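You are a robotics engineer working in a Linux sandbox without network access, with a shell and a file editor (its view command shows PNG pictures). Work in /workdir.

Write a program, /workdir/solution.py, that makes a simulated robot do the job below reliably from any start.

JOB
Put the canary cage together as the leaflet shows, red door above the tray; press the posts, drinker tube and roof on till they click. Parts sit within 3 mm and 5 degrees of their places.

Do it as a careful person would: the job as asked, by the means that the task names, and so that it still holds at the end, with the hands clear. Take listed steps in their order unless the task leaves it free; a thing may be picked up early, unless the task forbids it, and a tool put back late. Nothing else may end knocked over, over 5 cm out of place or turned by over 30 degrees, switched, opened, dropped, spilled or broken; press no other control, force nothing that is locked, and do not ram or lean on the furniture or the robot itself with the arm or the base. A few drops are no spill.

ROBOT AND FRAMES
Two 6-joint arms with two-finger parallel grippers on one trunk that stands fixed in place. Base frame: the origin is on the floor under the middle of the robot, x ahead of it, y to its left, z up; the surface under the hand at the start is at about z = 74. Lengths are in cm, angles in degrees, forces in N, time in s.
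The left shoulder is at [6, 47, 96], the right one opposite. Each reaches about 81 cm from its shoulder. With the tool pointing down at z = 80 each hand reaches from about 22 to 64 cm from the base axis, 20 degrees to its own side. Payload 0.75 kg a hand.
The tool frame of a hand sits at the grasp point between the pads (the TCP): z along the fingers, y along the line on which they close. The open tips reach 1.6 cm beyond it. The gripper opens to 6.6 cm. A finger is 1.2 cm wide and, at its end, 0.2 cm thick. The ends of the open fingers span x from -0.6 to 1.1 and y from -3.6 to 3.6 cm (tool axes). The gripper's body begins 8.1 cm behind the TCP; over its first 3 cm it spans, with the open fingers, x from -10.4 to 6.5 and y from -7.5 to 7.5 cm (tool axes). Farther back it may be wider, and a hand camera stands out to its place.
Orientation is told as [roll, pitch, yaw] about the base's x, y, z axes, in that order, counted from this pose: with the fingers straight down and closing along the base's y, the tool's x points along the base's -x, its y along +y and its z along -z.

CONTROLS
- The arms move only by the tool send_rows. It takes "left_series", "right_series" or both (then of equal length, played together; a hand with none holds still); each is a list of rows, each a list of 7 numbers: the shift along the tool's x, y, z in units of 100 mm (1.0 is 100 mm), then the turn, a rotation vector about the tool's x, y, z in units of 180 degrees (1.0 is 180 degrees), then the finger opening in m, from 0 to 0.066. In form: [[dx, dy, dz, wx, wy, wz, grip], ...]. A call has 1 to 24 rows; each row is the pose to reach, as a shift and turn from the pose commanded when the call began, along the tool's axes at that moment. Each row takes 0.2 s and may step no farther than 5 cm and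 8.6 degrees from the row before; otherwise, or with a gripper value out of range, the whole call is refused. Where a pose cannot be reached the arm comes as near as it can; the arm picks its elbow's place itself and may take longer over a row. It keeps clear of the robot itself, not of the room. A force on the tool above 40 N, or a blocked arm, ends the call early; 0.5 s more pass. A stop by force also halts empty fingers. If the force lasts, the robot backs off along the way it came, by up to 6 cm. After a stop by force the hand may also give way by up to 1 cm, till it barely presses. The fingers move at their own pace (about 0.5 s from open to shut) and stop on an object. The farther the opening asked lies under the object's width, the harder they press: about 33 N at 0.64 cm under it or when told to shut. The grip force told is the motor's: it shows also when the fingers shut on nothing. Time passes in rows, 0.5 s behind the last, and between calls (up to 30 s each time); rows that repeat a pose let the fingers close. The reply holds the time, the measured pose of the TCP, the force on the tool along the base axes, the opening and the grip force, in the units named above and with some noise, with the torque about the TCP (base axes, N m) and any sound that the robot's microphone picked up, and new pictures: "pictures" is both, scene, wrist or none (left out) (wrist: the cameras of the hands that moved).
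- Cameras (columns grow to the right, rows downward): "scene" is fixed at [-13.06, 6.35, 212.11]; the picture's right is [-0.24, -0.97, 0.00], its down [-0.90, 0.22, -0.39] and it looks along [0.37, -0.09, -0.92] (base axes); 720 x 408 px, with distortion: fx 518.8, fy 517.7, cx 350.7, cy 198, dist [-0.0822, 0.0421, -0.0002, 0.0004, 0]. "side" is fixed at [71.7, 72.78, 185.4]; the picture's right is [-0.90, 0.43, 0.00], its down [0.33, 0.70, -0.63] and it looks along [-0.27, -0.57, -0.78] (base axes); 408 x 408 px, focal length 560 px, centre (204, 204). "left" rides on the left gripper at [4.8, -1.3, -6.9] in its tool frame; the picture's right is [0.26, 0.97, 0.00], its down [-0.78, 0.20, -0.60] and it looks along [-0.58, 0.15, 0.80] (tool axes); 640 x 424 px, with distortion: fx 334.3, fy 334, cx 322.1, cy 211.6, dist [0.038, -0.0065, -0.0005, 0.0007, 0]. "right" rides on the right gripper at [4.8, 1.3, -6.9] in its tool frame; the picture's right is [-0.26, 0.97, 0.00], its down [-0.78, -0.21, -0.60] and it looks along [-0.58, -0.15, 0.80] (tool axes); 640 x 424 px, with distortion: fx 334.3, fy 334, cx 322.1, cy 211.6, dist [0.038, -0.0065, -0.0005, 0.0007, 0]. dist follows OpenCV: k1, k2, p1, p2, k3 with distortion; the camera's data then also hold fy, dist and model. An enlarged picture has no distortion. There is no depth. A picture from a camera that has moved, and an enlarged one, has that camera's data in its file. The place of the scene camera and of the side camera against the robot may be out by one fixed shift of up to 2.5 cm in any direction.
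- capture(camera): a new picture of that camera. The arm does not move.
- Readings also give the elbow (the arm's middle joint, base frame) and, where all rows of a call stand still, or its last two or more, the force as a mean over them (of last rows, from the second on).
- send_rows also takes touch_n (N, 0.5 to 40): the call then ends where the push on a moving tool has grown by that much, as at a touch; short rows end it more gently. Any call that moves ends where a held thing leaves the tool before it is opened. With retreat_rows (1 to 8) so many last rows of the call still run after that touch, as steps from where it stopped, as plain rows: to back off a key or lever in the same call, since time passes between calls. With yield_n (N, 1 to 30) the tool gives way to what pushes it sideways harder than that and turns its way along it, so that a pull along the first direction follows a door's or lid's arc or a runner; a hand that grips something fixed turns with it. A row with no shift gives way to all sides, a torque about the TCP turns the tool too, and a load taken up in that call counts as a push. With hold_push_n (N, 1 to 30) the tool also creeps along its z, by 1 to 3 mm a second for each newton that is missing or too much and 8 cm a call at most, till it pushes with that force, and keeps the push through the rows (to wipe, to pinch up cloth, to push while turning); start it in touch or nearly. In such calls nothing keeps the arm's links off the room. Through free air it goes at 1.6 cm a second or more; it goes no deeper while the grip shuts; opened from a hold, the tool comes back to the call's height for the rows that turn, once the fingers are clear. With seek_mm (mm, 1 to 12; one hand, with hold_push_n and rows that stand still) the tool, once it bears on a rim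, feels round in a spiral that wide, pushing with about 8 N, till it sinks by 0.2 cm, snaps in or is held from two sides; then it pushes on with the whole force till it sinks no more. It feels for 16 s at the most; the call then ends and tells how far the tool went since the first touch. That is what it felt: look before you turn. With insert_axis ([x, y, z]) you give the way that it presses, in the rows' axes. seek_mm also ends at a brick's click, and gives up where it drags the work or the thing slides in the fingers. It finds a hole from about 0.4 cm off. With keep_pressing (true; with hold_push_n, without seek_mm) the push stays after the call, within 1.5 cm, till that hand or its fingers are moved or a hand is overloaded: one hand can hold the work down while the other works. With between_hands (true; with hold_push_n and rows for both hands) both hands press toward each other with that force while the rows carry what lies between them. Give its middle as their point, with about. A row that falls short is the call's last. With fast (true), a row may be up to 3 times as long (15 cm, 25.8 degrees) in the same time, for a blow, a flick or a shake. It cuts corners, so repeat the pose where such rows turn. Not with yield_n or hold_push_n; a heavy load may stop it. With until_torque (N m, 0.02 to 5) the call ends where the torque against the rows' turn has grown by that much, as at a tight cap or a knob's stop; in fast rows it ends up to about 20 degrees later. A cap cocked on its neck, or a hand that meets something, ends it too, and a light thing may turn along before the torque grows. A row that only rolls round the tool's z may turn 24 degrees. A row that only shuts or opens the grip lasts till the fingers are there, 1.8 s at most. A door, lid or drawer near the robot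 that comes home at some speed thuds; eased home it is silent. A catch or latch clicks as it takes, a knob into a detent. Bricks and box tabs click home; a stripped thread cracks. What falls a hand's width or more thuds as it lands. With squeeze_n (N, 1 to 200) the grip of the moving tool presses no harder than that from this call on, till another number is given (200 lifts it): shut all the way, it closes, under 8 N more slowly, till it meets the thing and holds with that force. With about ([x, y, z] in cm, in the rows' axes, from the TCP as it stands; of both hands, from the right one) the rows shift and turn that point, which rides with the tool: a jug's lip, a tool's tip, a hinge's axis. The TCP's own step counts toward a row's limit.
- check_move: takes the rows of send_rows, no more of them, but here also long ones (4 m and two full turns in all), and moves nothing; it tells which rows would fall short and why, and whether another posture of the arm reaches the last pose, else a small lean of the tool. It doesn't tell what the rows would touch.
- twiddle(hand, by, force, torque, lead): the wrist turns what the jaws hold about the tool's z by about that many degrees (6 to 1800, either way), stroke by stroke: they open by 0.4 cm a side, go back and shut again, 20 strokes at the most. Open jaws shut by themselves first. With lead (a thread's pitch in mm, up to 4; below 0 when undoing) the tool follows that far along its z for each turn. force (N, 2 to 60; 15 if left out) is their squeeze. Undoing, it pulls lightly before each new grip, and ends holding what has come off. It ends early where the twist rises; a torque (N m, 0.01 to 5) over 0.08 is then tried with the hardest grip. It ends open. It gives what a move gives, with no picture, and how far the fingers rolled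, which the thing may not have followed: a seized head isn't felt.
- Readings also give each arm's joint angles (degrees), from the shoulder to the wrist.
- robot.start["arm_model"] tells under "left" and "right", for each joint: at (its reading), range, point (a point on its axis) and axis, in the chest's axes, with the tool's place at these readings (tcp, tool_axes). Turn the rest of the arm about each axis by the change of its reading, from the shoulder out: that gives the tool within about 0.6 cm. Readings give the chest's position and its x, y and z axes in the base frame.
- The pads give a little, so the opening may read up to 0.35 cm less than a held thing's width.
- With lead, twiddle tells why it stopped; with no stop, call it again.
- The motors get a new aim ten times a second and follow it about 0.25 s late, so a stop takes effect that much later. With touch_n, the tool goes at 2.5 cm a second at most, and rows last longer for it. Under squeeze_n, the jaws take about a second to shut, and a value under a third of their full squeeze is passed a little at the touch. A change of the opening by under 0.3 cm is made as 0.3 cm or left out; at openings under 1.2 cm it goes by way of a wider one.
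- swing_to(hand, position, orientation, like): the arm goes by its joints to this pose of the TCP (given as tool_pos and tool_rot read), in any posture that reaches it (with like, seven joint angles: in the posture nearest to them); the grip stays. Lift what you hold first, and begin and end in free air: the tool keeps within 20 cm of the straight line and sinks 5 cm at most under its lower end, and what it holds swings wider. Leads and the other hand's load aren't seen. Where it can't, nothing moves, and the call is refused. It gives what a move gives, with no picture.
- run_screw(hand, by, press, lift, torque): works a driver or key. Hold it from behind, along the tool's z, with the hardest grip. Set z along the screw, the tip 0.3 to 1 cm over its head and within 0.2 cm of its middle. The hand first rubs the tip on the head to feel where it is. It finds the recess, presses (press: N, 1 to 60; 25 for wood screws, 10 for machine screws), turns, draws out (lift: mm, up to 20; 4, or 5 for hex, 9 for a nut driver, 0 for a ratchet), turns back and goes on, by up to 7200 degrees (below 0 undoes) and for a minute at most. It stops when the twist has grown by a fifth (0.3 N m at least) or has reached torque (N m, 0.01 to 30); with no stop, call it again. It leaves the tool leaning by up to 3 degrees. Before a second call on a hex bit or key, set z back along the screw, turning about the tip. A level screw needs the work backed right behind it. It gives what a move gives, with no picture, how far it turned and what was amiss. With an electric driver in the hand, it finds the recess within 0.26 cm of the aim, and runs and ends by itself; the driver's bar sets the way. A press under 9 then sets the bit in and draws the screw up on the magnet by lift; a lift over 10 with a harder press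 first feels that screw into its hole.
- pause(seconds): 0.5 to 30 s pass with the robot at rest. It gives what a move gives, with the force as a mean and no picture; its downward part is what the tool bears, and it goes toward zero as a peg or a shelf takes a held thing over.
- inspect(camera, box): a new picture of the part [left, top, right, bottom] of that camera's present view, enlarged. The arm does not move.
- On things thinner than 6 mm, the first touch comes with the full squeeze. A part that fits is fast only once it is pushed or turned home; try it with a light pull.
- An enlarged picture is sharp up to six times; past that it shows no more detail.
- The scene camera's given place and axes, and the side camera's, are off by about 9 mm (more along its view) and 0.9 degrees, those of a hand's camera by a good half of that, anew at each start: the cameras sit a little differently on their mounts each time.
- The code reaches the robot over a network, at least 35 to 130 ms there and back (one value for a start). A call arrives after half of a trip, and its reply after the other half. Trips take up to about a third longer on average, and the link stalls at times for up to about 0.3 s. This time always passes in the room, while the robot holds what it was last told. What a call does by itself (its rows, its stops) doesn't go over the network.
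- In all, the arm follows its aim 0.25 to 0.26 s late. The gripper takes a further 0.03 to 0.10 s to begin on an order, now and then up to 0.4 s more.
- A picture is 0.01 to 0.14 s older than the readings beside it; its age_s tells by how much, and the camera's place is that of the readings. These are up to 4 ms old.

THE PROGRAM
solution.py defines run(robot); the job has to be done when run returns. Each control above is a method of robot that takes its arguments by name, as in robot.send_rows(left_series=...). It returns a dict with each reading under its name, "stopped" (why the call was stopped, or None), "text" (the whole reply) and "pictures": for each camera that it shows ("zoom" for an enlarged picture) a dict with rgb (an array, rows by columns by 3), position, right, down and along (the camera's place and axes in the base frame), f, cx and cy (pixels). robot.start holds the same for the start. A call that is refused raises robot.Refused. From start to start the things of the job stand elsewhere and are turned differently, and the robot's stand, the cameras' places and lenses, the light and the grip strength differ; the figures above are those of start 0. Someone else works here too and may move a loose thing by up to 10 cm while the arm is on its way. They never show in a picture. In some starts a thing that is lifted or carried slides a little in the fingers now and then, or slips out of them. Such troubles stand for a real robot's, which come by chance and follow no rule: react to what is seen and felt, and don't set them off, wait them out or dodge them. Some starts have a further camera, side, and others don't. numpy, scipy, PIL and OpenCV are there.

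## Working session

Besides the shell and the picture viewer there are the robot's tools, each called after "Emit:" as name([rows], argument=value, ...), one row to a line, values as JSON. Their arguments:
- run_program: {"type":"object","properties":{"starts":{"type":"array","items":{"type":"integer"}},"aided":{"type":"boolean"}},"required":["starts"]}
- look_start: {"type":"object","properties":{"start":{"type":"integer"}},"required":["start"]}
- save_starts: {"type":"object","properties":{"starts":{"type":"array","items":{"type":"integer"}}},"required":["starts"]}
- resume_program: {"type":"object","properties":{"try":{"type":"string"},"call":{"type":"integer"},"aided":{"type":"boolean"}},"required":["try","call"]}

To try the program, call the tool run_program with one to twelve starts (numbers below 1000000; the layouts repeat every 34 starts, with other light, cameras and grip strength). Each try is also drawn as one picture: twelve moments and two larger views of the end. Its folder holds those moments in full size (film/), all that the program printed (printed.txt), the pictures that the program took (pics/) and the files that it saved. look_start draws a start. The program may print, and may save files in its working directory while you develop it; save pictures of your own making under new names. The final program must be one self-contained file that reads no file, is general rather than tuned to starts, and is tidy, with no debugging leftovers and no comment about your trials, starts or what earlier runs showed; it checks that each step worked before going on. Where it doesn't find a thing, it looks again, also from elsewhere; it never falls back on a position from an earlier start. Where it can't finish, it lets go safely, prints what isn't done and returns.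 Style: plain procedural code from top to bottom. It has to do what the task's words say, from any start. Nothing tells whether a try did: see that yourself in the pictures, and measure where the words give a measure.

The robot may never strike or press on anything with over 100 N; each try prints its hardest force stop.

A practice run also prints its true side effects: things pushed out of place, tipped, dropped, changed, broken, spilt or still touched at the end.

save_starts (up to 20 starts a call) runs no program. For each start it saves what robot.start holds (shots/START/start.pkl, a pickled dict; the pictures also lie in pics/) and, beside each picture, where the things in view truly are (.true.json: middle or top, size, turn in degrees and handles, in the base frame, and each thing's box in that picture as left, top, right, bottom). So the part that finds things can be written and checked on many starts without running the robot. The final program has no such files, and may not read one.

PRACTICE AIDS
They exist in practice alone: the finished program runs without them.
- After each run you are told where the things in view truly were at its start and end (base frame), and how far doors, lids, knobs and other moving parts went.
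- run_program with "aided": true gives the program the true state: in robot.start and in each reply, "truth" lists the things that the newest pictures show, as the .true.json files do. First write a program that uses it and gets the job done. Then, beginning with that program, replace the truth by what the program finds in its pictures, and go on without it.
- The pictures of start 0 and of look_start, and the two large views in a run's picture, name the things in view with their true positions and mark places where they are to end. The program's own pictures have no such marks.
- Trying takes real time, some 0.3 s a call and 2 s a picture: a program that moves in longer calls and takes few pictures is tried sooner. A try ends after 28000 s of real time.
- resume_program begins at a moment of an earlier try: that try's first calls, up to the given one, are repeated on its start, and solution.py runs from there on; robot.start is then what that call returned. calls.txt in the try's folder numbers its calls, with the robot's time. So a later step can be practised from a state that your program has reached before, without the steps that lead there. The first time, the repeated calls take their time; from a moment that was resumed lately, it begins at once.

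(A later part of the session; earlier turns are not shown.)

Emit:
run_program(starts=[1,3,8,22,27,30,10,11,14,16,17,19], aided=true)

```text
start 1: the program ran to its end; ended at 382 s after 163 calls; force stops 0; side effects: jaula tray is still touched; picture: runs/032_start1/film.png
truly, at the start (base frame, cm): cage base middle [45.5, -13.0, 76.3], turned -94.0 degrees; dirt tray middle [34.9, 25.3, 75.0], turned -102.0 degrees; floor grille middle [29.3, -32.1, 75.1], turned -87.0 degrees; door panel middle [58.8, 19.4, 81.5], turned -107.0 degrees; clip panel middle [61.7, 18.5, 81.5], turned 73.0 degrees; end panel middle [55.4, 28.0, 81.5], turned -107.0 degrees; end panel middle [51.2, 14.2, 81.5], turned -107.0 degrees; perch middle [37.9, -34.0, 75.8], turned 0.0 degrees; perch middle [41.5, -34.0, 75.8], turned 0.0 degrees; cuttlebone middle [26.8, -54.9, 77.5], turned -144.0 degrees; seed feeder middle [25.0, -48.7, 76.0], turned -63.0 degrees; seed feeder middle [41.8, -57.6, 76.0], turned 11.0 degrees; drinker foot middle [32.1, -10.7, 76.1], turned -178.0 degrees; corner post middle [60.0, -1.4, 83.0], turned -98.0 degrees; corner post middle [59.3, -6.4, 83.0], turned -98.0 degrees; corner post middle [58.6, -11.3, 83.0], turned -98.0 degrees
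truly, at the end (base frame, cm): cage base middle [39.3, -9.9, 76.3], turned 14.0 degrees; dirt tray middle [28.5, 9.2, 102.2], turned 158.0 degrees; floor grille middle [39.3, -9.9, 77.7], turned -166.0 degrees; door panel middle [58.8, 19.4, 81.5], turned -107.0 degrees; clip panel middle [61.7, 18.5, 81.5], turned 73.0 degrees; end panel middle [55.4, 28.0, 81.5], turned -107.0 degrees; end panel middle [51.2, 14.2, 81.5], turned -107.0 degrees; perch middle [37.9, -34.0, 75.8], turned 0.0 degrees; perch middle [41.5, -34.0, 75.8], turned 0.0 degrees; cuttlebone middle [26.8, -54.9, 77.5], turned -144.0 degrees; seed feeder middle [25.0, -48.7, 76.0], turned -63.0 degrees; seed feeder middle [41.8, -57.6, 76.0], turned 11.0 degrees; drinker foot middle [27.9, -26.5, 76.1], turned 159.0 degrees; corner post middle [60.0, -1.4, 83.0], turned -98.0 degrees; corner post middle [59.3, -6.4, 83.0], turned -98.0 degrees; corner post middle [58.6, -11.3, 83.0], turned -98.0 degrees
done 2 cpu 148 rss ['232336']

start 3: the program ran to its end; ended at 1188 s after 657 calls; force stops 0; side effects: none; picture: runs/032_start3/film.png
truly, at the start (base frame, cm): cage base middle [40.8, -7.1, 76.3], turned 83.0 degrees; dirt tray middle [25.0, 21.1, 75.0], turned -92.0 degrees; floor grille middle [22.9, -21.9, 75.1], turned -84.0 degrees; door panel middle [52.4, 24.6, 81.5], turned -66.0 degrees; clip panel middle [55.2, 25.9, 81.5], turned 114.0 degrees; end panel middle [44.2, 28.8, 81.5], turned -66.0 degrees; end panel middle [50.1, 15.7, 81.5], turned -66.0 degrees; perch middle [32.0, -31.8, 75.8], turned 2.0 degrees; perch middle [35.6, -31.7, 75.8], turned 2.0 degrees; cuttlebone middle [42.6, -51.2, 77.5], turned -85.0 degrees; seed feeder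 middle [24.4, -39.4, 76.0], turned 25.0 degrees; seed feeder middle [25.0, -56.2, 76.0], turned -96.0 degrees; drinker foot middle [24.3, -2.8, 76.1], turned -14.0 degrees; corner post middle [56.3, 1.1, 83.0], turned -96.0 degrees; corner post middle [55.8, -3.9, 83.0], turned -96.0 degrees; corner post middle [55.3, -8.9, 83.0], turned -96.0 degrees
truly, at the end (base frame, cm): cage base middle [34.0, -1.5, 76.3], turned -90.0 degrees; dirt tray middle [31.4, -1.6, 75.4], turned -90.0 degrees; floor grille middle [34.1, -1.5, 77.7], turned 90.0 degrees; door panel middle [28.4, -1.6, 85.6], turned -90.0 degrees; clip panel middle [39.2, -1.4, 85.5], turned 90.0 degrees; end panel middle [34.0, -11.5, 85.5], turned -180.0 degrees; end panel middle [34.0, 8.5, 85.5], turned 0.0 degrees; perch middle [34.0, -6.0, 85.6], turned -89.0 degrees; perch middle [34.1, 3.0, 85.6], turned -89.0 degrees; cuttlebone middle [39.1, -1.3, 86.9], turned 90.0 degrees; seed feeder middle [25.9, 28.0, 76.0], turned 41.0 degrees; seed feeder middle [25.0, -56.2, 76.0], turned -96.0 degrees; drinker foot middle [27.3, -8.8, 82.8], turned -90.0 degrees; corner post middle [28.0, -11.5, 85.3], turned 180.0 degrees; corner post middle [27.9, 8.5, 85.3], turned -180.0 degrees; corner post middle [40.0, -11.5, 85.3], turned -179.0 degrees
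done 18 cpu 372 rss ['269236']

start 8: the program ran to its end; ended at 1347 s after 731 calls; force stops 0; side effects: none; picture: runs/032_start8/film.png
truly, at the start (base frame, cm): cage base middle [45.7, -11.7, 76.3], turned 94.0 degrees; dirt tray middle [31.5, 16.9, 75.0], turned 90.0 degrees; floor grille middle [28.5, -33.9, 75.1], turned -91.0 degrees; door panel middle [52.4, 22.6, 81.5], turned -100.0 degrees; clip panel middle [55.4, 22.0, 81.5], turned 80.0 degrees; end panel middle [48.0, 30.6, 81.5], turned -100.0 degrees; end panel middle [45.5, 16.4, 81.5], turned -100.0 degrees; perch middle [37.6, -32.6, 75.8], turned 1.0 degrees; perch middle [41.2, -32.6, 75.8], turned 1.0 degrees; cuttlebone middle [36.0, -56.0, 77.5], turned -136.0 degrees; seed feeder middle [29.9, -63.2, 76.0], turned -179.0 degrees; seed feeder middle [36.5, -49.7, 76.0], turned -90.0 degrees; drinker foot middle [30.3, -14.0, 76.1], turned -67.0 degrees; corner post middle [59.5, -1.8, 83.0], turned -85.0 degrees; corner post middle [59.9, -6.8, 83.0], turned -85.0 degrees; corner post middle [60.4, -11.7, 83.0], turned -85.0 degrees
truly, at the end (base frame, cm): cage base middle [35.7, -2.7, 76.3], turned -96.0 degrees; dirt tray middle [33.3, -2.5, 75.4], turned -96.0 degrees; floor grille middle [35.7, -2.7, 77.7], turned -96.0 degrees; door panel middle [30.1, -2.1, 85.6], turned -96.0 degrees; clip panel middle [40.8, -3.2, 85.5], turned 84.0 degrees; end panel middle [34.6, -12.7, 85.5], turned 174.0 degrees; end panel middle [36.7, 7.3, 85.5], turned 174.0 degrees; perch middle [36.1, 1.8, 85.6], turned -96.0 degrees; perch middle [35.1, -7.1, 85.6], turned -95.0 degrees; cuttlebone middle [40.9, -3.1, 86.9], turned 84.0 degrees; seed feeder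 middle [34.4, -14.1, 81.9], turned -6.0 degrees; seed feeder middle [36.8, 8.7, 81.9], turned 174.0 degrees; drinker foot middle [28.3, -9.2, 82.8], turned -96.0 degrees; corner post middle [28.7, -12.0, 85.3], turned -7.0 degrees; corner post middle [40.6, -13.2, 85.3], turned -94.0 degrees; corner post middle [42.7, 6.7, 85.3], turned -6.0 degrees
done 23 cpu 414 rss ['270652']

start 22: the program ran to its end; ended at 1211 s after 685 calls; force stops 0; side effects: none; picture: runs/032_start22/film.png
truly, at the start (base frame, cm): cage base middle [40.0, 5.0, 76.3], turned -90.0 degrees; dirt tray middle [25.7, 29.5, 75.0], turned -88.0 degrees; floor grille middle [21.5, -18.2, 75.1], turned -89.0 degrees; door panel middle [43.6, 40.3, 81.5], turned -89.0 degrees; clip panel middle [46.6, 40.4, 81.5], turned 91.0 degrees; end panel middle [37.7, 47.4, 81.5], turned -89.0 degrees; end panel middle [38.0, 33.0, 81.5], turned -89.0 degrees; perch middle [33.3, -16.6, 75.8], turned -4.0 degrees; perch middle [36.8, -16.8, 75.8], turned -4.0 degrees; cuttlebone middle [28.3, -31.6, 77.5], turned -88.0 degrees; seed feeder middle [23.2, -40.9, 76.0], turned -63.0 degrees; seed feeder middle [22.8, -33.2, 76.0], turned -96.0 degrees; drinker foot middle [65.2, 17.3, 76.1], turned 104.0 degrees; corner post middle [54.5, 14.7, 83.0], turned -95.0 degrees; corner post middle [54.1, 9.7, 83.0], turned -95.0 degrees; corner post middle [53.6, 4.8, 83.0], turned -95.0 degrees
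truly, at the end (base frame, cm): cage base middle [33.6, 3.4, 76.3], turned -89.0 degrees; dirt tray middle [31.1, 3.3, 75.4], turned -90.0 degrees; floor grille middle [33.7, 3.5, 77.7], turned 91.0 degrees; door panel middle [28.0, 3.4, 85.6], turned -90.0 degrees; clip panel middle [38.8, 3.5, 85.5], turned 91.0 degrees; end panel middle [33.7, -6.6, 85.5], turned -179.0 degrees; end panel middle [33.6, 13.4, 85.5], turned -179.0 degrees; perch middle [33.5, 7.9, 85.6], turned 90.0 degrees; perch middle [33.7, -1.1, 85.6], turned -89.0 degrees; cuttlebone middle [38.7, 3.6, 86.9], turned 91.0 degrees; seed feeder middle [33.8, -8.0, 81.9], turned 1.0 degrees; seed feeder middle [33.6, 14.8, 81.9], turned -179.0 degrees; drinker foot middle [26.9, -3.8, 82.8], turned -90.0 degrees; corner post middle [39.7, -6.5, 85.3], turned -90.0 degrees; corner post middle [39.5, 13.5, 85.3], turned 0.0 degrees; corner post middle [27.5, 13.4, 85.3], turned -90.0 degrees
done 23 cpu 370 rss ['260440']

start 27: the program ran to its end; ended at 1284 s after 729 calls; force stops 0; side effects: none; picture: runs/032_start27/film.png
truly, at the start (base frame, cm): cage base middle [34.8, -14.0, 76.3], turned -16.0 degrees; dirt tray middle [26.2, 18.2, 75.0], turned -81.0 degrees; floor grille middle [21.4, -36.1, 75.1], turned -91.0 degrees; door panel middle [50.2, 21.4, 81.5], turned -108.0 degrees; clip panel middle [53.1, 20.5, 81.5], turned 72.0 degrees; end panel middle [47.0, 30.1, 81.5], turned -108.0 degrees; end panel middle [42.5, 16.4, 81.5], turned -108.0 degrees; perch middle [33.2, -34.4, 75.8], turned 8.0 degrees; perch middle [36.8, -33.9, 75.8], turned 8.0 degrees; cuttlebone middle [24.8, -60.3, 77.5], turned 30.0 degrees; seed feeder middle [23.6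, -52.3, 76.0], turned 8.0 degrees; seed feeder middle [35.3, -59.1, 76.0], turned 178.0 degrees; drinker foot middle [24.1, 3.5, 76.1], turned 164.0 degrees; corner post middle [56.6, 2.7, 83.0], turned -96.0 degrees; corner post middle [56.0, -2.3, 83.0], turned -96.0 degrees; corner post middle [55.5, -7.2, 83.0], turned -96.0 degrees
truly, at the end (base frame, cm): cage base middle [33.3, -3.7, 76.3], turned -90.0 degrees; dirt tray middle [30.9, -3.6, 75.4], turned -90.0 degrees; floor grille middle [33.2, -3.7, 77.7], turned -90.0 degrees; door panel middle [27.7, -3.6, 85.6], turned -90.0 degrees; clip panel middle [38.5, -3.7, 85.5], turned 90.0 degrees; end panel middle [33.3, -13.7, 85.5], turned -180.0 degrees; end panel middle [33.2, 6.4, 85.5], turned -180.0 degrees; perch middle [33.2, -8.1, 85.6], turned -90.0 degrees; perch middle [33.3, 0.9, 85.6], turned 90.0 degrees; cuttlebone middle [38.4, -3.6, 86.9], turned -90.0 degrees; seed feeder middle [33.3, 7.8, 81.9], turned -180.0 degrees; seed feeder middle [33.4, -15.1, 81.9], turned 0.0 degrees; drinker foot middle [26.6, -11.0, 82.8], turned -90.0 degrees; corner post middle [27.3, -13.7, 85.3], turned 179.0 degrees; corner post middle [27.3, 6.3, 85.3], turned -90.0 degrees; corner post middle [39.3, 6.3, 85.3], turned 0.0 degrees
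done 23 cpu 396 rss ['263432']

start 30: the program ran to its end; ended at 1223 s after 708 calls; force stops 0; side effects: none; picture: runs/032_start30/film.png
truly, at the start (base frame, cm): cage base middle [39.6, 3.8, 76.3], turned -92.0 degrees; dirt tray middle [25.8, 33.3, 75.0], turned -91.0 degrees; floor grille middle [23.7, -2.2, 75.1], turned 90.0 degrees; door panel middle [48.9, 31.4, 81.5], turned -102.0 degrees; clip panel middle [51.9, 30.8, 81.5], turned 78.0 degrees; end panel middle [44.7, 39.6, 81.5], turned -102.0 degrees; end panel middle [41.8, 25.5, 81.5], turned -102.0 degrees; perch middle [32.2, -28.4, 75.8], turned 3.0 degrees; perch middle [35.8, -28.2, 75.8], turned 3.0 degrees; cuttlebone middle [36.7, -12.4, 77.5], turned 6.0 degrees; seed feeder middle [29.7, -47.6, 76.0], turned 63.0 degrees; seed feeder middle [46.4, -49.0, 76.0], turned -68.0 degrees; drinker foot middle [53.1, 10.9, 76.1], turned -153.0 degrees; corner post middle [55.4, 3.6, 83.0], turned -95.0 degrees; corner post middle [54.9, -1.3, 83.0], turned -95.0 degrees; corner post middle [54.5, -6.3, 83.0], turned -95.0 degrees
truly, at the end (base frame, cm): cage base middle [35.0, -2.0, 76.3], turned -90.0 degrees; dirt tray middle [32.6, -2.1, 75.4], turned -90.0 degrees; floor grille middle [35.1, -2.1, 77.7], turned 90.0 degrees; door panel middle [29.4, -2.0, 85.6], turned -90.0 degrees; clip panel middle [40.2, -2.1, 85.5], turned 90.0 degrees; end panel middle [35.0, -12.0, 85.5], turned 180.0 degrees; end panel middle [35.1, 8.0, 85.5], turned 180.0 degrees; perch middle [35.0, -6.5, 85.6], turned -90.0 degrees; perch middle [35.0, 2.5, 85.6], turned 90.0 degrees; cuttlebone middle [40.1, -2.0, 86.9], turned -90.0 degrees; seed feeder middle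 [35.3, 9.4, 81.9], turned 180.0 degrees; seed feeder middle [34.9, -13.4, 81.9], turned 0.0 degrees; drinker foot middle [28.2, -9.2, 82.8], turned -90.0 degrees; corner post middle [28.9, -12.0, 85.3], turned -90.0 degrees; corner post middle [29.0, 8.0, 85.3], turned 180.0 degrees; corner post middle [40.9, -12.1, 85.3], turned -180.0 degrees
done 23 cpu 364 rss ['267316']

start 10: the program ran to its end; ended at 649 s after 362 calls; force stops 4, the hardest at 59 N; side effects: jaula base is still touched; jaula post is still touched; picture: runs/032_start10/film.png
truly, at the start (base frame, cm): cage base middle [50.8, -8.6, 76.3], turned -95.0 degrees; dirt tray middle [37.3, 17.3, 75.0], turned -86.0 degrees; floor grille middle [33.9, -33.6, 75.1], turned -91.0 degrees; door panel middle [57.0, 21.2, 81.5], turned -82.0 degrees; clip panel middle [60.0, 21.6, 81.5], turned 98.0 degrees; end panel middle [50.3, 27.5, 81.5], turned -82.0 degrees; end panel middle [52.3, 13.3, 81.5], turned -82.0 degrees; perch middle [42.5, -36.1, 75.8], turned 0.0 degrees; perch middle [46.1, -36.1, 75.8], turned 0.0 degrees; cuttlebone middle [44.3, -23.7, 77.5], turned -172.0 degrees; seed feeder middle [32.0, -50.5, 76.0], turned 158.0 degrees; seed feeder middle [40.3, -58.2, 76.0], turned -161.0 degrees; drinker foot middle [38.4, 0.0, 76.1], turned 162.0 degrees; corner post middle [63.1, -3.3, 83.0], turned -88.0 degrees; corner post middle [63.2, -8.3, 83.0], turned -88.0 degrees; corner post middle [63.4, -13.3, 83.0], turned -88.0 degrees
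truly, at the end (base frame, cm): cage base middle [14.0, -34.7, 101.5], turned -129.0 degrees; dirt tray middle [12.1, -33.1, 100.8], turned -129.0 degrees; floor grille middle [13.9, -35.1, 102.8], turned 51.0 degrees; door panel middle [57.0, 21.2, 81.5], turned -82.0 degrees; clip panel middle [60.0, 21.6, 81.5], turned 98.0 degrees; end panel middle [50.3, 27.5, 81.5], turned -82.0 degrees; end panel middle [52.3, 13.3, 81.5], turned -82.0 degrees; perch middle [42.5, -36.1, 75.8], turned 0.0 degrees; perch middle [46.1, -36.1, 75.8], turned 0.0 degrees; cuttlebone middle [44.3, -23.7, 77.5], turned -172.0 degrees; seed feeder middle [29.9, 30.3, 76.0], turned -126.0 degrees; seed feeder middle [40.3, -58.2, 76.0], turned -161.0 degrees; drinker foot middle [34.3, -24.1, 76.1], turned -160.0 degrees; corner post middle [63.1, -3.2, 83.0], turned -88.0 degrees; corner post middle [63.2, -8.2, 83.0], turned -88.0 degrees; corner post middle [24.3, -32.5, 111.8], turned -38.0 degrees
done 5 cpu 200 rss ['289920']

start 11: the program ran to its end; ended at 1237 s after 685 calls; force stops 0; side effects: jaula perch on the floor; picture: runs/032_start11/film.png
truly, at the start (base frame, cm): cage base middle [39.9, 0.2, 76.3], turned -5.0 degrees; dirt tray middle [32.2, 27.9, 75.0], turned -78.0 degrees; floor grille middle [29.0, -21.7, 75.1], turned -80.0 degrees; door panel middle [61.3, 34.9, 81.5], turned -96.0 degrees; clip panel middle [64.4, 34.6, 81.5], turned 84.0 degrees; end panel middle [56.4, 42.7, 81.5], turned -96.0 degrees; end panel middle [54.8, 28.4, 81.5], turned -96.0 degrees; perch middle [40.1, -18.5, 75.8], turned 0.0 degrees; perch middle [43.7, -18.6, 75.8], turned 0.0 degrees; cuttlebone middle [28.9, -40.7, 77.5], turned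 -167.0 degrees; seed feeder middle [47.5, -39.2, 76.0], turned 65.0 degrees; seed feeder middle [38.1, -37.3, 76.0], turned -177.0 degrees; drinker foot middle [31.9, 13.1, 76.1], turned 122.0 degrees; corner post middle [56.8, 15.9, 83.0], turned -91.0 degrees; corner post middle [56.7, 10.9, 83.0], turned -91.0 degrees; corner post middle [56.7, 5.9, 83.0], turned -91.0 degrees
truly, at the end (base frame, cm): cage base middle [34.0, 2.0, 76.3], turned -80.0 degrees; dirt tray middle [31.7, 1.6, 75.4], turned -80.0 degrees; floor grille middle [34.1, 1.9, 77.7], turned 100.0 degrees; door panel middle [28.6, 1.0, 85.5], turned -80.0 degrees; clip panel middle [39.3, 2.8, 85.5], turned 100.0 degrees; end panel middle [35.8, -7.9, 85.5], turned -170.0 degrees; end panel middle [32.3, 11.9, 85.5], turned -170.0 degrees; perch middle [14.2, -31.4, 0.6], turned -123.0 degrees; perch middle [34.9, -2.6, 85.6], turned -80.0 degrees; cuttlebone middle [28.9, -40.7, 77.5], turned -167.0 degrees; seed feeder middle [47.5, -39.2, 76.0], turned 65.0 degrees; seed feeder middle [32.5, 30.0, 76.0], turned -123.0 degrees; drinker foot middle [46.7, 29.8, 76.1], turned -60.0 degrees; corner post middle [38.3, 12.8, 85.3], turned -82.0 degrees; corner post middle [41.6, -6.9, 85.3], turned -170.0 degrees; corner post middle [29.8, -8.9, 85.3], turned -170.0 degrees
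done 15 cpu 345 rss ['310144']

start 14: the program ran to its end; ended at 1049 s after 567 calls; force stops 0; side effects: none; picture: runs/032_start14/film.png
truly, at the start (base frame, cm): cage base middle [40.6, 3.8, 76.3], turned -94.0 degrees; dirt tray middle [25.7, 31.9, 75.0], turned -86.0 degrees; floor grille middle [22.9, -18.5, 75.1], turned -83.0 degrees; door panel middle [49.8, 38.2, 81.5], turned -82.0 degrees; clip panel middle [52.9, 38.6, 81.5], turned 98.0 degrees; end panel middle [43.1, 44.6, 81.5], turned -82.0 degrees; end panel middle [45.1, 30.3, 81.5], turned -82.0 degrees; perch middle [33.1, -17.7, 75.8], turned -5.0 degrees; perch middle [36.6, -18.1, 75.8], turned -5.0 degrees; cuttlebone middle [57.3, -12.2, 77.5], turned -169.0 degrees; seed feeder middle [24.2, -39.3, 76.0], turned 149.0 degrees; seed feeder middle [32.0, -39.0, 76.0], turned -138.0 degrees; drinker foot middle [27.1, 7.4, 76.1], turned 0.0 degrees; corner post middle [56.0, 16.2, 83.0], turned -97.0 degrees; corner post middle [55.4, 11.3, 83.0], turned -97.0 degrees; corner post middle [54.8, 6.3, 83.0], turned -97.0 degrees
truly, at the end (base frame, cm): cage base middle [34.7, 4.2, 76.3], turned -89.0 degrees; dirt tray middle [32.3, 4.2, 75.4], turned -89.0 degrees; floor grille middle [34.6, 4.3, 77.7], turned 91.0 degrees; door panel middle [29.2, 4.2, 85.5], turned -89.0 degrees; clip panel middle [40.0, 4.3, 85.5], turned 91.0 degrees; end panel middle [34.9, -5.8, 85.5], turned -180.0 degrees; end panel middle [34.7, 14.3, 85.5], turned -179.0 degrees; perch middle [34.8, 8.7, 85.6], turned 91.0 degrees; perch middle [34.9, -0.2, 85.6], turned 91.0 degrees; cuttlebone middle [46.9, -12.3, 74.5], turned -79.0 degrees; seed feeder middle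 [31.9, 30.1, 76.0], turned -123.0 degrees; seed feeder middle [32.0, -39.0, 76.0], turned -138.0 degrees; drinker foot middle [22.2, -15.8, 76.1], turned 100.0 degrees; corner post middle [40.8, -5.7, 85.3], turned 180.0 degrees; corner post middle [40.6, 14.3, 85.3], turned -91.0 degrees; corner post middle [28.6, 14.2, 85.3], turned 180.0 degrees
done 16 cpu 316 rss ['264752']

start 16: the program ran to its end; ended at 978 s after 546 calls; force stops 0; side effects: none; picture: runs/032_start16/film.png
truly, at the start (base frame, cm): cage base middle [50.2, -11.9, 76.3], turned -86.0 degrees; dirt tray middle [35.9, 23.8, 75.0], turned -87.0 degrees; floor grille middle [33.3, -30.7, 75.1], turned -79.0 degrees; door panel middle [54.7, 22.4, 81.5], turned -90.0 degrees; clip panel middle [57.7, 22.4, 81.5], turned 90.0 degrees; end panel middle [49.0, 29.6, 81.5], turned -90.0 degrees; end panel middle [48.9, 15.2, 81.5], turned -90.0 degrees; perch middle [44.6, -38.0, 75.8], turned -4.0 degrees; perch middle [48.2, -38.2, 75.8], turned -4.0 degrees; cuttlebone middle [36.4, -11.5, 77.5], turned -144.0 degrees; seed feeder middle [48.4, -60.0, 76.0], turned 148.0 degrees; seed feeder middle [34.1, -57.3, 76.0], turned -79.0 degrees; drinker foot middle [33.3, -3.5, 76.1], turned -6.0 degrees; corner post middle [64.1, -9.4, 83.0], turned -81.0 degrees; corner post middle [64.9, -14.3, 83.0], turned -81.0 degrees; corner post middle [65.7, -19.3, 83.0], turned -81.0 degrees
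truly, at the end (base frame, cm): cage base middle [34.1, -2.7, 76.3], turned -90.0 degrees; dirt tray middle [31.7, -2.7, 75.4], turned -90.0 degrees; floor grille middle [34.1, -2.6, 77.7], turned -90.0 degrees; door panel middle [28.5, -2.7, 85.5], turned -90.0 degrees; clip panel middle [39.3, -2.7, 85.5], turned 90.0 degrees; end panel middle [33.9, -12.7, 85.5], turned 180.0 degrees; end panel middle [34.2, 7.3, 85.5], turned 0.0 degrees; perch middle [34.1, 1.8, 85.6], turned -90.0 degrees; perch middle [34.0, -7.3, 85.6], turned -90.0 degrees; cuttlebone middle [35.7, -35.5, 74.5], turned -165.0 degrees; seed feeder middle [48.4, -60.0, 76.0], turned 148.0 degrees; seed feeder middle [30.3, 30.1, 76.0], turned -126.0 degrees; drinker foot middle [31.5, -37.9, 75.3], turned 90.0 degrees; corner post middle [40.1, 7.3, 85.3], turned -1.0 degrees; corner post middle [28.0, -12.6, 85.3], turned -1.0 degrees; corner post middle [40.0, -12.7, 85.3], turned -90.0 degrees
done 16 cpu 307 rss ['266504']

start 17: the program ran to its end; ended at 1277 s after 705 calls; force stops 0; side effects: none; picture: runs/032_start17/film.png
truly, at the start (base frame, cm): cage base middle [45.0, -6.4, 76.3], turned -89.0 degrees; dirt tray middle [30.5, 23.0, 75.0], turned -80.0 degrees; floor grille middle [28.2, -29.9, 75.1], turned -95.0 degrees; door panel middle [51.5, 22.4, 81.5], turned -83.0 degrees; clip panel middle [54.6, 22.8, 81.5], turned 97.0 degrees; end panel middle [44.9, 28.8, 81.5], turned -83.0 degrees; end panel middle [46.8, 14.5, 81.5], turned -83.0 degrees; perch middle [37.7, -28.5, 75.8], turned 0.0 degrees; perch middle [41.3, -28.5, 75.8], turned 0.0 degrees; cuttlebone middle [30.2, -44.1, 77.5], turned -29.0 degrees; seed feeder middle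 [31.6, -52.1, 76.0], turned -158.0 degrees; seed feeder middle [41.5, -48.7, 76.0], turned -101.0 degrees; drinker foot middle [29.3, 3.2, 76.1], turned 172.0 degrees; corner post middle [58.9, 1.8, 83.0], turned -89.0 degrees; corner post middle [58.9, -3.1, 83.0], turned -89.0 degrees; corner post middle [59.0, -8.1, 83.0], turned -89.0 degrees
truly, at the end (base frame, cm): cage base middle [33.4, -1.6, 76.3], turned -89.0 degrees; dirt tray middle [31.0, -1.6, 75.4], turned -89.0 degrees; floor grille middle [33.4, -1.5, 77.7], turned -89.0 degrees; door panel middle [27.8, -1.6, 85.6], turned -90.0 degrees; clip panel middle [38.6, -1.5, 85.5], turned 90.0 degrees; end panel middle [33.5, -11.6, 85.5], turned -179.0 degrees; end panel middle [33.2, 8.4, 85.5], turned 1.0 degrees; perch middle [33.2, 3.0, 85.6], turned 91.0 degrees; perch middle [33.5, -6.0, 85.6], turned -89.0 degrees; cuttlebone middle [38.5, -1.4, 86.9], turned 90.0 degrees; seed feeder middle [33.4, -13.1, 81.9], turned 1.0 degrees; seed feeder middle [33.2, 9.8, 81.9], turned -179.0 degrees; drinker foot middle [26.7, -8.6, 82.8], turned -90.0 degrees; corner post middle [27.5, -11.7, 85.3], turned -179.0 degrees; corner post middle [27.3, 8.3, 85.3], turned -88.0 degrees; corner post middle [39.5, -11.5, 85.3], turned -89.0 degrees
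done 23 cpu 411 rss ['264752']

start 19: the program ran to its end; ended at 1321 s after 713 calls; force stops 0; side effects: none; picture: runs/032_start19/film.png
truly, at the start (base frame, cm): cage base middle [45.2, -0.8, 76.3], turned -86.0 degrees; dirt tray middle [35.4, 24.1, 75.0], turned -93.0 degrees; floor grille middle [28.2, -30.3, 75.1], turned -85.0 degrees; door panel middle [54.8, 28.3, 81.5], turned -96.0 degrees; clip panel middle [57.8, 28.0, 81.5], turned 84.0 degrees; end panel middle [49.9, 36.1, 81.5], turned -96.0 degrees; end panel middle [48.3, 21.8, 81.5], turned -96.0 degrees; perch middle [38.4, -29.5, 75.8], turned 7.0 degrees; perch middle [41.9, -29.1, 75.8], turned 7.0 degrees; cuttlebone middle [39.7, -49.9, 77.5], turned -45.0 degrees; seed feeder middle [31.3, -46.1, 76.0], turned 165.0 degrees; seed feeder middle [30.6, -2.4, 76.0], turned 179.0 degrees; drinker foot middle [24.3, -6.2, 76.1], turned -157.0 degrees; corner post middle [61.4, 3.7, 83.0], turned -93.0 degrees; corner post middle [61.2, -1.3, 83.0], turned -93.0 degrees; corner post middle [60.9, -6.3, 83.0], turned -93.0 degrees
truly, at the end (base frame, cm): cage base middle [33.2, -1.8, 76.3], turned -90.0 degrees; dirt tray middle [30.8, -1.9, 75.4], turned -90.0 degrees; floor grille middle [33.3, -1.9, 77.7], turned 90.0 degrees; door panel middle [27.7, -1.8, 85.6], turned -90.0 degrees; clip panel middle [38.5, -1.8, 85.5], turned 90.0 degrees; end panel middle [33.3, -11.9, 85.5], turned 180.0 degrees; end panel middle [33.2, 8.2, 85.5], turned -180.0 degrees; perch middle [33.1, -6.3, 85.6], turned -90.0 degrees; perch middle [33.3, 2.7, 85.6], turned -90.0 degrees; cuttlebone middle [38.4, -1.7, 86.9], turned 90.0 degrees; seed feeder middle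 [33.1, -13.3, 81.9], turned 0.0 degrees; seed feeder middle [33.3, 9.7, 81.9], turned -180.0 degrees; drinker foot middle [26.5, -9.0, 82.8], turned -90.0 degrees; corner post middle [27.2, -11.8, 85.3], turned 180.0 degrees; corner post middle [27.2, 8.2, 85.3], turned -90.0 degrees; corner post middle [39.2, -11.8, 85.3], turned -88.0 degrees
done 23 cpu 372 rss ['275728']
```

```bash
cd /workdir/dev; ls src; wc -l src/*; cat ln.sh lg.sh; cat drops.json; ls ../runs | tail -15
```

```text
a_geom.py
b_shapes.py
c_vision.py
d_arm.py
e_belief.py
f_motion.py
g_look.py
h_survey.py
i_plan.py
j_hands.py
k_sites.py
l_seat.py
m_run.py
   237 src/a_geom.py
   145 src/b_shapes.py
   208 src/c_vision.py
    87 src/d_arm.py
   124 src/e_belief.py
   277 src/f_motion.py
   219 src/g_look.py
   278 src/h_survey.py
   307 src/i_plan.py
   181 src/j_hands.py
   195 src/k_sites.py
   292 src/l_seat.py
   161 src/m_run.py
  2711 total
#!/bin/bash
# ln.sh run from to [exclude]
sed -n "$2,$3p" /workdir/runs/$1/out.txt | grep -vE "votes|${4:-zzzz}" | sed -E 's/np\.(float64|int64)\(([^)]*)\)/\2/g; s/([0-9]\.[0-9]{2})[0-9]+/\1/g; s/ +/ /g; s/ camera//' | cut -c1-${W:-190}
#!/bin/bash
# lg.sh run from-regex [exclude]
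d=$(ls -d /workdir/runs/$1 2>/dev/null || ls -d /workdir/runs/$1* | head -1)
awk -v p="$2" '$0~p{f=1} f' $d/out.txt | grep -vE "^    [a-z{~^]|^    +[~^]|Traceback|votes|${3:-zzzz}" | sed -E 's/np\.(float64|int64)\(([^)]*)\)/\2/g; s/([0-9]\.[0-9]{2})[0-9]+/\1/g; s/ +/ /g; s/ camera//; s/File "\/workdir\/dev\/(src\/)?//' | cut -c1-${W:-170}
{"10":["post"],"11":["perch"],"14":["cuttlebone"],"16":["foot","tube"],"17":["feeder","roof"],"19":["grille","perch"]}
031_start7
031_start8
031_start9
032_start1
032_start10
032_start11
032_start14
032_start16
032_start17
032_start19
032_start22
032_start27
032_start3
032_start30
032_start8
```

```bash
cd /workdir/dev; cat src/m_run.py
```

```text
# ---------------------------------------------------------------- the job

def get_ready():
    for hand in HANDS:
        take_aim(hand)
        run_path(hand, [raised(joints_now(hand), 15), rest_angles(hand)])
    missing = survey()
    for hand in HANDS:
        calibrate(hand)
        park(hand)
    for name in missing:
        find(name)
    state.site = site_for_cage()
    state.keep_free = apply(state.site, FLOOR_PLAN)


def stand_for(name):
    """Moves the base, if need be, to where the grille or the tray can be put in."""
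    site = site_for(name)
    log("site", name, site[:3, 3], yaw_of(site), "moved", gap(site, pose_of("base")), "cage site", state.site[:3, 3])
    needed = apply(site, ROOM_FOR[name])
    state.keep_free = np.vstack([needed, apply(state.site, FLOOR_PLAN)])
    if name == "tray" or gap(site, pose_of("base"))[0] > 0:
        make_room(needed, 3)
    move_base(site, 0.7)


def bring_over(name, hand):
    """Puts a part down on an arm's own side, with its front towards that arm."""
    spots = bare_spots(name)
    spots = spots[np.argsort(norm(spots - (30, 0.65 * SHOULDER[hand][1], TABLE), axis=1))[:5]]
    poses = [shift(*spot) @ turn("z", np.degrees(np.arctan2(*(spot - SHOULDER[hand])[1::-1])) - 90) for spot in spots]
    hand, route = fetch(name, np.array([[lift_of(name, pose), pose] for pose in poses]), None)
    put_down(hand, name, route[-1])


def stand_for_cage():
    """Moves the base to its site. While it is still low, each arm gets a feeder within its reach."""
    site = site_for_cage()
    state.keep_free = np.vstack([apply(pose, FLOOR_PLAN) for pose in (site, pose_of("base"))])
    make_room(apply(site, FLOOR_PLAN), 7)
    move_base(site, 1.5)
    state.keep_free = apply(pose_of("base"), FLOOR_PLAN)
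    for hand in HANDS:
        name = min(("feeder 1", "feeder 2"), key=lambda name: norm(centre_of(name) - SHOULDER[hand]))
        if norm(centre_of(name) - SHOULDER[hand]) > 55:
            bring_over(name, hand)
    close_tray()


def fit_next(kind):
    """Fits one more part of a kind: the farthest free seat comes first, with the part that suits it best."""
    names = [name for name in things if kind_of(name) == kind and name not in state.seated]
    taken = [pose[:3, 3] for name, pose in state.seated.items() if kind_of(name) == kind]
    seats = [seat for seat in SEATS[kind] if all(norm(seat[:3, 3] - place) > 3 for place in taken)]
    names = [name for name in names if holder_of(name)] or names
    seat = max(seats, key=lambda seat: (pose_of("base") @ seat)[0, 3] + 0.2 * norm((pose_of("base") @ seat)[:3, 3] - centre_of(names[0])))
    if kind in ("grille", "tray") and things[kind]["parent"] is None:
        stand_for(kind)
    if things[names[0]]["parent"] == "perch rack":
        glance("scene", "perch rack", wary=True)
    if kind in ("clip panel", "door panel") and things[kind]["parent"] == "panel rack":
        bring_rack_near(kind)
    if len(names) > 1:
        routes = pose_of("base") @ routes_to(kind, seat)
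        names.sort(key=lambda name: (plan_for(name, routes, 9.0 if kind == "end panel" else np.inf)["cost"], norm(centre_of(name) - routes[0, -1, :3, 3])))
    fit(names[0], seat)


def check_table():
    """Looks from above whether the loose things still are where they were, and seeks those that are not."""
    astray = []
    for y in (-35, 20):
        pic = take_picture("scene", (42, y, TABLE), 32)
        names = [name for name in loose(things) if name not in RACKED and (centre_of(name)[1] < -8) == (y < 0)]
        astray += [name for name in names if sight(pic, name, 0.35) is False]
    for name in astray:
        if glance("scene", name, 0.35) is False:
            draw_back()
            if glance("scene", name, 0.35) is False:
                forget(name)
    for name, thing in things.items():
        if thing["shape"] is None and thing["parent"] is None and "camera" not in name:
            find(name)


def recover(trouble):
    """After a mishap: gives up what has fallen for lost, doubts what did not show, and frees the empty hands."""
    for hand, arm in arms.items():
        arm["needs"] = []
        if has_lost(hand):
            name, arm["holds"] = arm["holds"], None
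            lose(name)
    for hand, arm in arms.items():
        if arm["holds"] is None:
            if clearance(hand, joints_now(hand), room_for(hand)) < 1:
                slide(hand, shift(z=2) @ pose_of(hand) @ shift(z=-3), free=False)
            park(hand)
    if isinstance(trouble, Astray):
        unsettle(trouble.args[0])
        state.faint.add(trouble.args[0])
    if isinstance(trouble, OutOfReach) and trouble.args[0] in loose(things):
        forget(trouble.args[0])
        state.fallen.discard(trouble.args[0])


def finish():
    close_tray()
    for hand in HANDS:
        park(hand, 60)


STEPS = ["ready", "grille", "tray", "tray home", "cage site", *["post"] * 4, "clip panel", "door panel", "rack",
         "end panel", "end panel", "perch", "perch", "cuttlebone", "foot", "feeder", "feeder", "tube", "roof", "finish"]
CHORES = {"ready": get_ready, "tray home": close_tray, "cage site": stand_for_cage,
          "rack": put_rack_back, "finish": finish}


def do_step(step):
    """Does a step of the job, and tries it again after a mishap."""
    trouble, state.faint = None, set()
    for _ in range(5):
        try:
            if trouble:
                print(f"{step}: {trouble}; trying again")
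                recover(trouble)
            if trouble and step != "ready" or step not in ("ready", "tray home", "rack", "finish"):
                check_table()
            if isinstance(trouble, OutOfReach):
                empty_hands()
                if trouble.args[0] in loose(SMALL):
                    fetch(trouble.args[0], None)
            return CHORES[step]() if step in CHORES else fit_next(step)
        except (Trouble, state.robot.Refused) as error:
            trouble = error
            checkpoint("trouble")
    raise trouble


def give_up():
    """Puts down what the hands hold, and draws them back."""
    for hand in HANDS:
        try:
            empty_hands()
            park(hand, 60)
        except (Trouble, state.robot.Refused) as trouble:
            print(f"The {hand} hand stays where it is: {trouble}")


def run(robot):
    begin(robot)
    for done, step in enumerate(STEPS):
        try:
            do_step(step)
        except Exception as trouble:
            give_up()
            print(f"Stopped: {trouble}. Not done: {', '.join(STEPS[done:])}")
            return
    print("The cage is put together.")
```

```bash
cd /workdir/dev; cat src/j_hands.py
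```

```text
# ---------------------------------------------------------------- taking up, passing on and putting down

def centre_of(name):
    return apply(pose_of(name), middle_of(SHAPES[kind_of(name)]))


def size_of(name):
    return radius_of(SHAPES[kind_of(name)]) + 1.5


def glance(camera, name, least=0.45, wary=False):
    return sight(take_picture(camera, centre_of(name), size_of(name)), name, least, wary=wary)


def go_to(hand, pose):
    q = joints_for(hand, pose)
    if q is None:
        raise Trouble(f"a place is out of the {hand} arm's reach")
    travel(hand, q)


def find_again(name, hand):
    """Seeks a thing that doesn't show: from where the hand stands, and else all over the table.

    If it turns up in its old place, it only shows faintly from here, and less is asked of the next looks."""
    rack = things[name]["parent"]
    sought = rack if rack in RACKED and not glance(hand, rack) else name
    before = pose_of(name)
    forget(sought)
    if not spot([take_picture(hand)], sought, pose_of(sought)[:3, 3], 13):
        find(sought)
    if gap(before, pose_of(name))[0] < 1.5:
        state.faint.add(name)


def approach(hand, name, grasp, width):
    """Brings the open hand before a part and makes sure of where that is. False if the plan no longer fits."""
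    pose, room = pose_of(name), close_room(hand, centre_of(name), name)
    opening = next((w for w in (width + 2.2, width + 1.7) if w < 6.6 and way_cost(hand, [pose @ grasp], w, room) < 1), width + 1.2)
    off = inv(pose) @ way_off(hand, pose @ grasp, opening, room)[1]
    far = blend(grasp, off, 1.8)
    reserve(hand, pose @ np.array([far, grasp]))
    arms[hand]["grip"] = min(opening, 6.6)
    go_to(hand, pose @ (far if way_cost(hand, [pose @ far], opening, room) < 1 else off))
    seen = glance(hand, name)
    if not seen:
        unsettle(name)
    spots = [(pose_of(name) @ grasp)[:3, 3]]
    axes = np.diag([0.7, 1, 0.7]) @ (pose_of(name) @ grasp)[:3, :3].T
    slide(hand, pose_of(name) @ off)
    movers = [OTHER[hand]] if arms[OTHER[hand]]["holds"] is None else []
    looks = measure([name], hand, spots, size_of(name), 0.16, movers, axes, 3)[name]
    seen = any(looks) or seen and glance(hand, name, 0.3) is not False
    if not seen and holder_of(name) is None:
        find_again(name, hand)
    elif not seen:
        raise Astray(name)
    room = close_room(hand, centre_of(name), name)
    return gap(pose, pose_of(name))[0] < 1.5 and gap(pose, pose_of(name))[1] < 12 and seen \
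        and way_cost(hand, [pose_of(name) @ grasp], width + 1.0, {**room, "tight": 0}) < np.inf, off


def grip(hand, name, grasp, width):
    """Shuts the fingers on a part; their pads centre it and turn it to their faces."""
    off = untwist(inv(pose_of(hand)) @ pose_of(name) @ grasp)
    set_grip(hand, 0, 2)
    log("grip", hand, name, "width %.2f of %.2f" % (arms[hand]["width"], width), "off", off * [1, 1, 1, 57, 57, 57])
    if not max(width - 0.6, 0.35 * width) < arms[hand]["width"] < width + 0.45:
        set_grip(hand, width + 1.2)
        return False
    cov = spread((0.15, 0.06, 0.15), (0.7, 2, 0.7), grasp) + spread(0, (0, 0, 4 * (name in ("foot", "cuttlebone"))))
    put_thing(name, hand, twist(off * [1, 0, 1, 0, 1, 0]) @ inv(grasp), cov)
    arms[hand].update(holds=name, span=width)
    return True


def let_go(hand, name):
    """Opens the fingers and draws the hand back from a part."""
    arm, room = arms[hand], {**close_room(hand, pose_of(hand)[:3, 3], name), "tight": -0.3}
    opening = next((w for w in (arm["span"] + 1.6, arm["span"] + 1.1) if way_cost(hand, [pose_of(hand)], w, room) < 1), arm["span"] + 0.7)
    set_grip(hand, opening, 2)
    arm["holds"] = None
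    slide(hand, way_off(hand, pose_of(hand), opening, room)[1], 1.2, free=False)
    arm["needs"] = []


def take_hold(hand, name, grasp, width):
    """Grips a part where it is. False if that has to be planned anew."""
    ready, off = approach(hand, name, grasp, width)
    if not ready:
        return False
    settle(hand, pose_of(name) @ off, 0.25)
    slide(hand, pose_of(name) @ grasp, 1.2)
    settle(hand, pose_of(name) @ grasp, 0.15, tries=2)
    if grip(hand, name, grasp, width):
        return True
    slide(hand, pose_of(name) @ off)
    unsettle(name)
    return False


def pick(hand, name, grasp, width):
    """Takes a part up, or from the other hand. False if that has to be planned anew."""
    giver = things[name]["parent"]
    if not take_hold(hand, name, grasp, width):
        return False
    if giver in HANDS:
        let_go(giver, name)
    else:
        if giver in things:
            loosen(giver, (0.1, 0.1, 0), (0, 0, 0.4))
        slide(hand, lift_of(name, pose_of(name)) @ inv(things[name]["pose"]), 1.0, free=False)
    arms[hand]["needs"] = []
    glance(hand, name)
    return True


def put_down(hand, name, pose):
    """Sets the held part on the table."""
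    back = inv(things[name]["pose"])
    reserve(hand, [lift_of(name, pose) @ back, pose @ back])
    go_to(hand, lift_of(name, pose) @ back)
    slide(hand, shift(z=0.6) @ pose @ back)
    slide(hand, shift(z=-0.25) @ pose @ back, 0.3, free=False)
    rest = max(rests_of(kind_of(name)), key=lambda rest: rest[2, :3] @ pose[2, :3])
    put_thing(name, None, shift(*(pose_of(name) - pose)[:2, 3]) @ pose, spread((0.4, 0.4, 0.04), (0.15, 0.15, 3), inv(rest)))
    let_go(hand, name)
    glance(hand, name)


def fetch(name, routes, against="base"):
    """Gets a part into a hand so that it can go along one of the routes, and gives the hand and that route.

    Without routes, the part is only set aside."""
    stops = 0
    for _ in range(9):
        plan = plan_for(name, None if routes is None else pose_of(against) @ routes,
                        9.0 + 8 * stops + 3 * (holder_of(name) is not None))
        log("plan", name, {k: np.round(v[:3, 3], 1) if k == "stop" else round(float(v[0]), 1) if "hold" in k else v for k, v in plan.items()})
        if plan["cost"] == np.inf:
            raise OutOfReach(name)
        hand = plan["hand"]
        if holder_of(name) != hand:
            pick(hand, name, *plan["hold"][1:])
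        elif "stop" not in plan:
            return hand, routes[plan["route"]]
        elif plan["stop"][2, 3] < TABLE + 10:
            put_down(hand, name, plan["stop"])
            if routes is None:
                return None
            stops += 1
        else:
            park(OTHER[hand])
            go_to(hand, plan["stop"] @ plan["hold"][1])
            stops += pick(OTHER[hand], name, *plan["new hold"][1:])
    raise Trouble(f"the {kind_of(name)} could not be taken up")


def lay_down(hand):
    """Lowers what a hand holds, just as it is, over a bare spot of the table and lets go of it there."""
    name, load = arms[hand]["holds"], load_of(hand)
    low = apply(DOWN, np.vstack([load, hand_shape(6.6)["corners"]]))[:, 2].min()
    for spot in sorted(bare_spots(name), key=lambda spot: norm(spot - (35, 0.6 * SHOULDER[hand][1], TABLE))):
        tool = shift(*spot + (0, 0, 0.1 - low)) @ DOWN
        if way_cost(hand, [tool, shift(z=4) @ tool], 6.6, close_room(hand, spot, name)) < 1:
            go_to(hand, shift(z=4) @ tool)
            slide(hand, tool, 0.5, free=False)
            lose(name)
            return let_go(hand, name)
    raise Trouble(f"there is no room to put the {kind_of(name)} down")


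def empty_hands():
    for hand in HANDS:
        if arms[hand]["holds"] and not has_lost(hand):
            try:
                fetch(arms[hand]["holds"], None)
            except OutOfReach:
                lay_down(hand)
```

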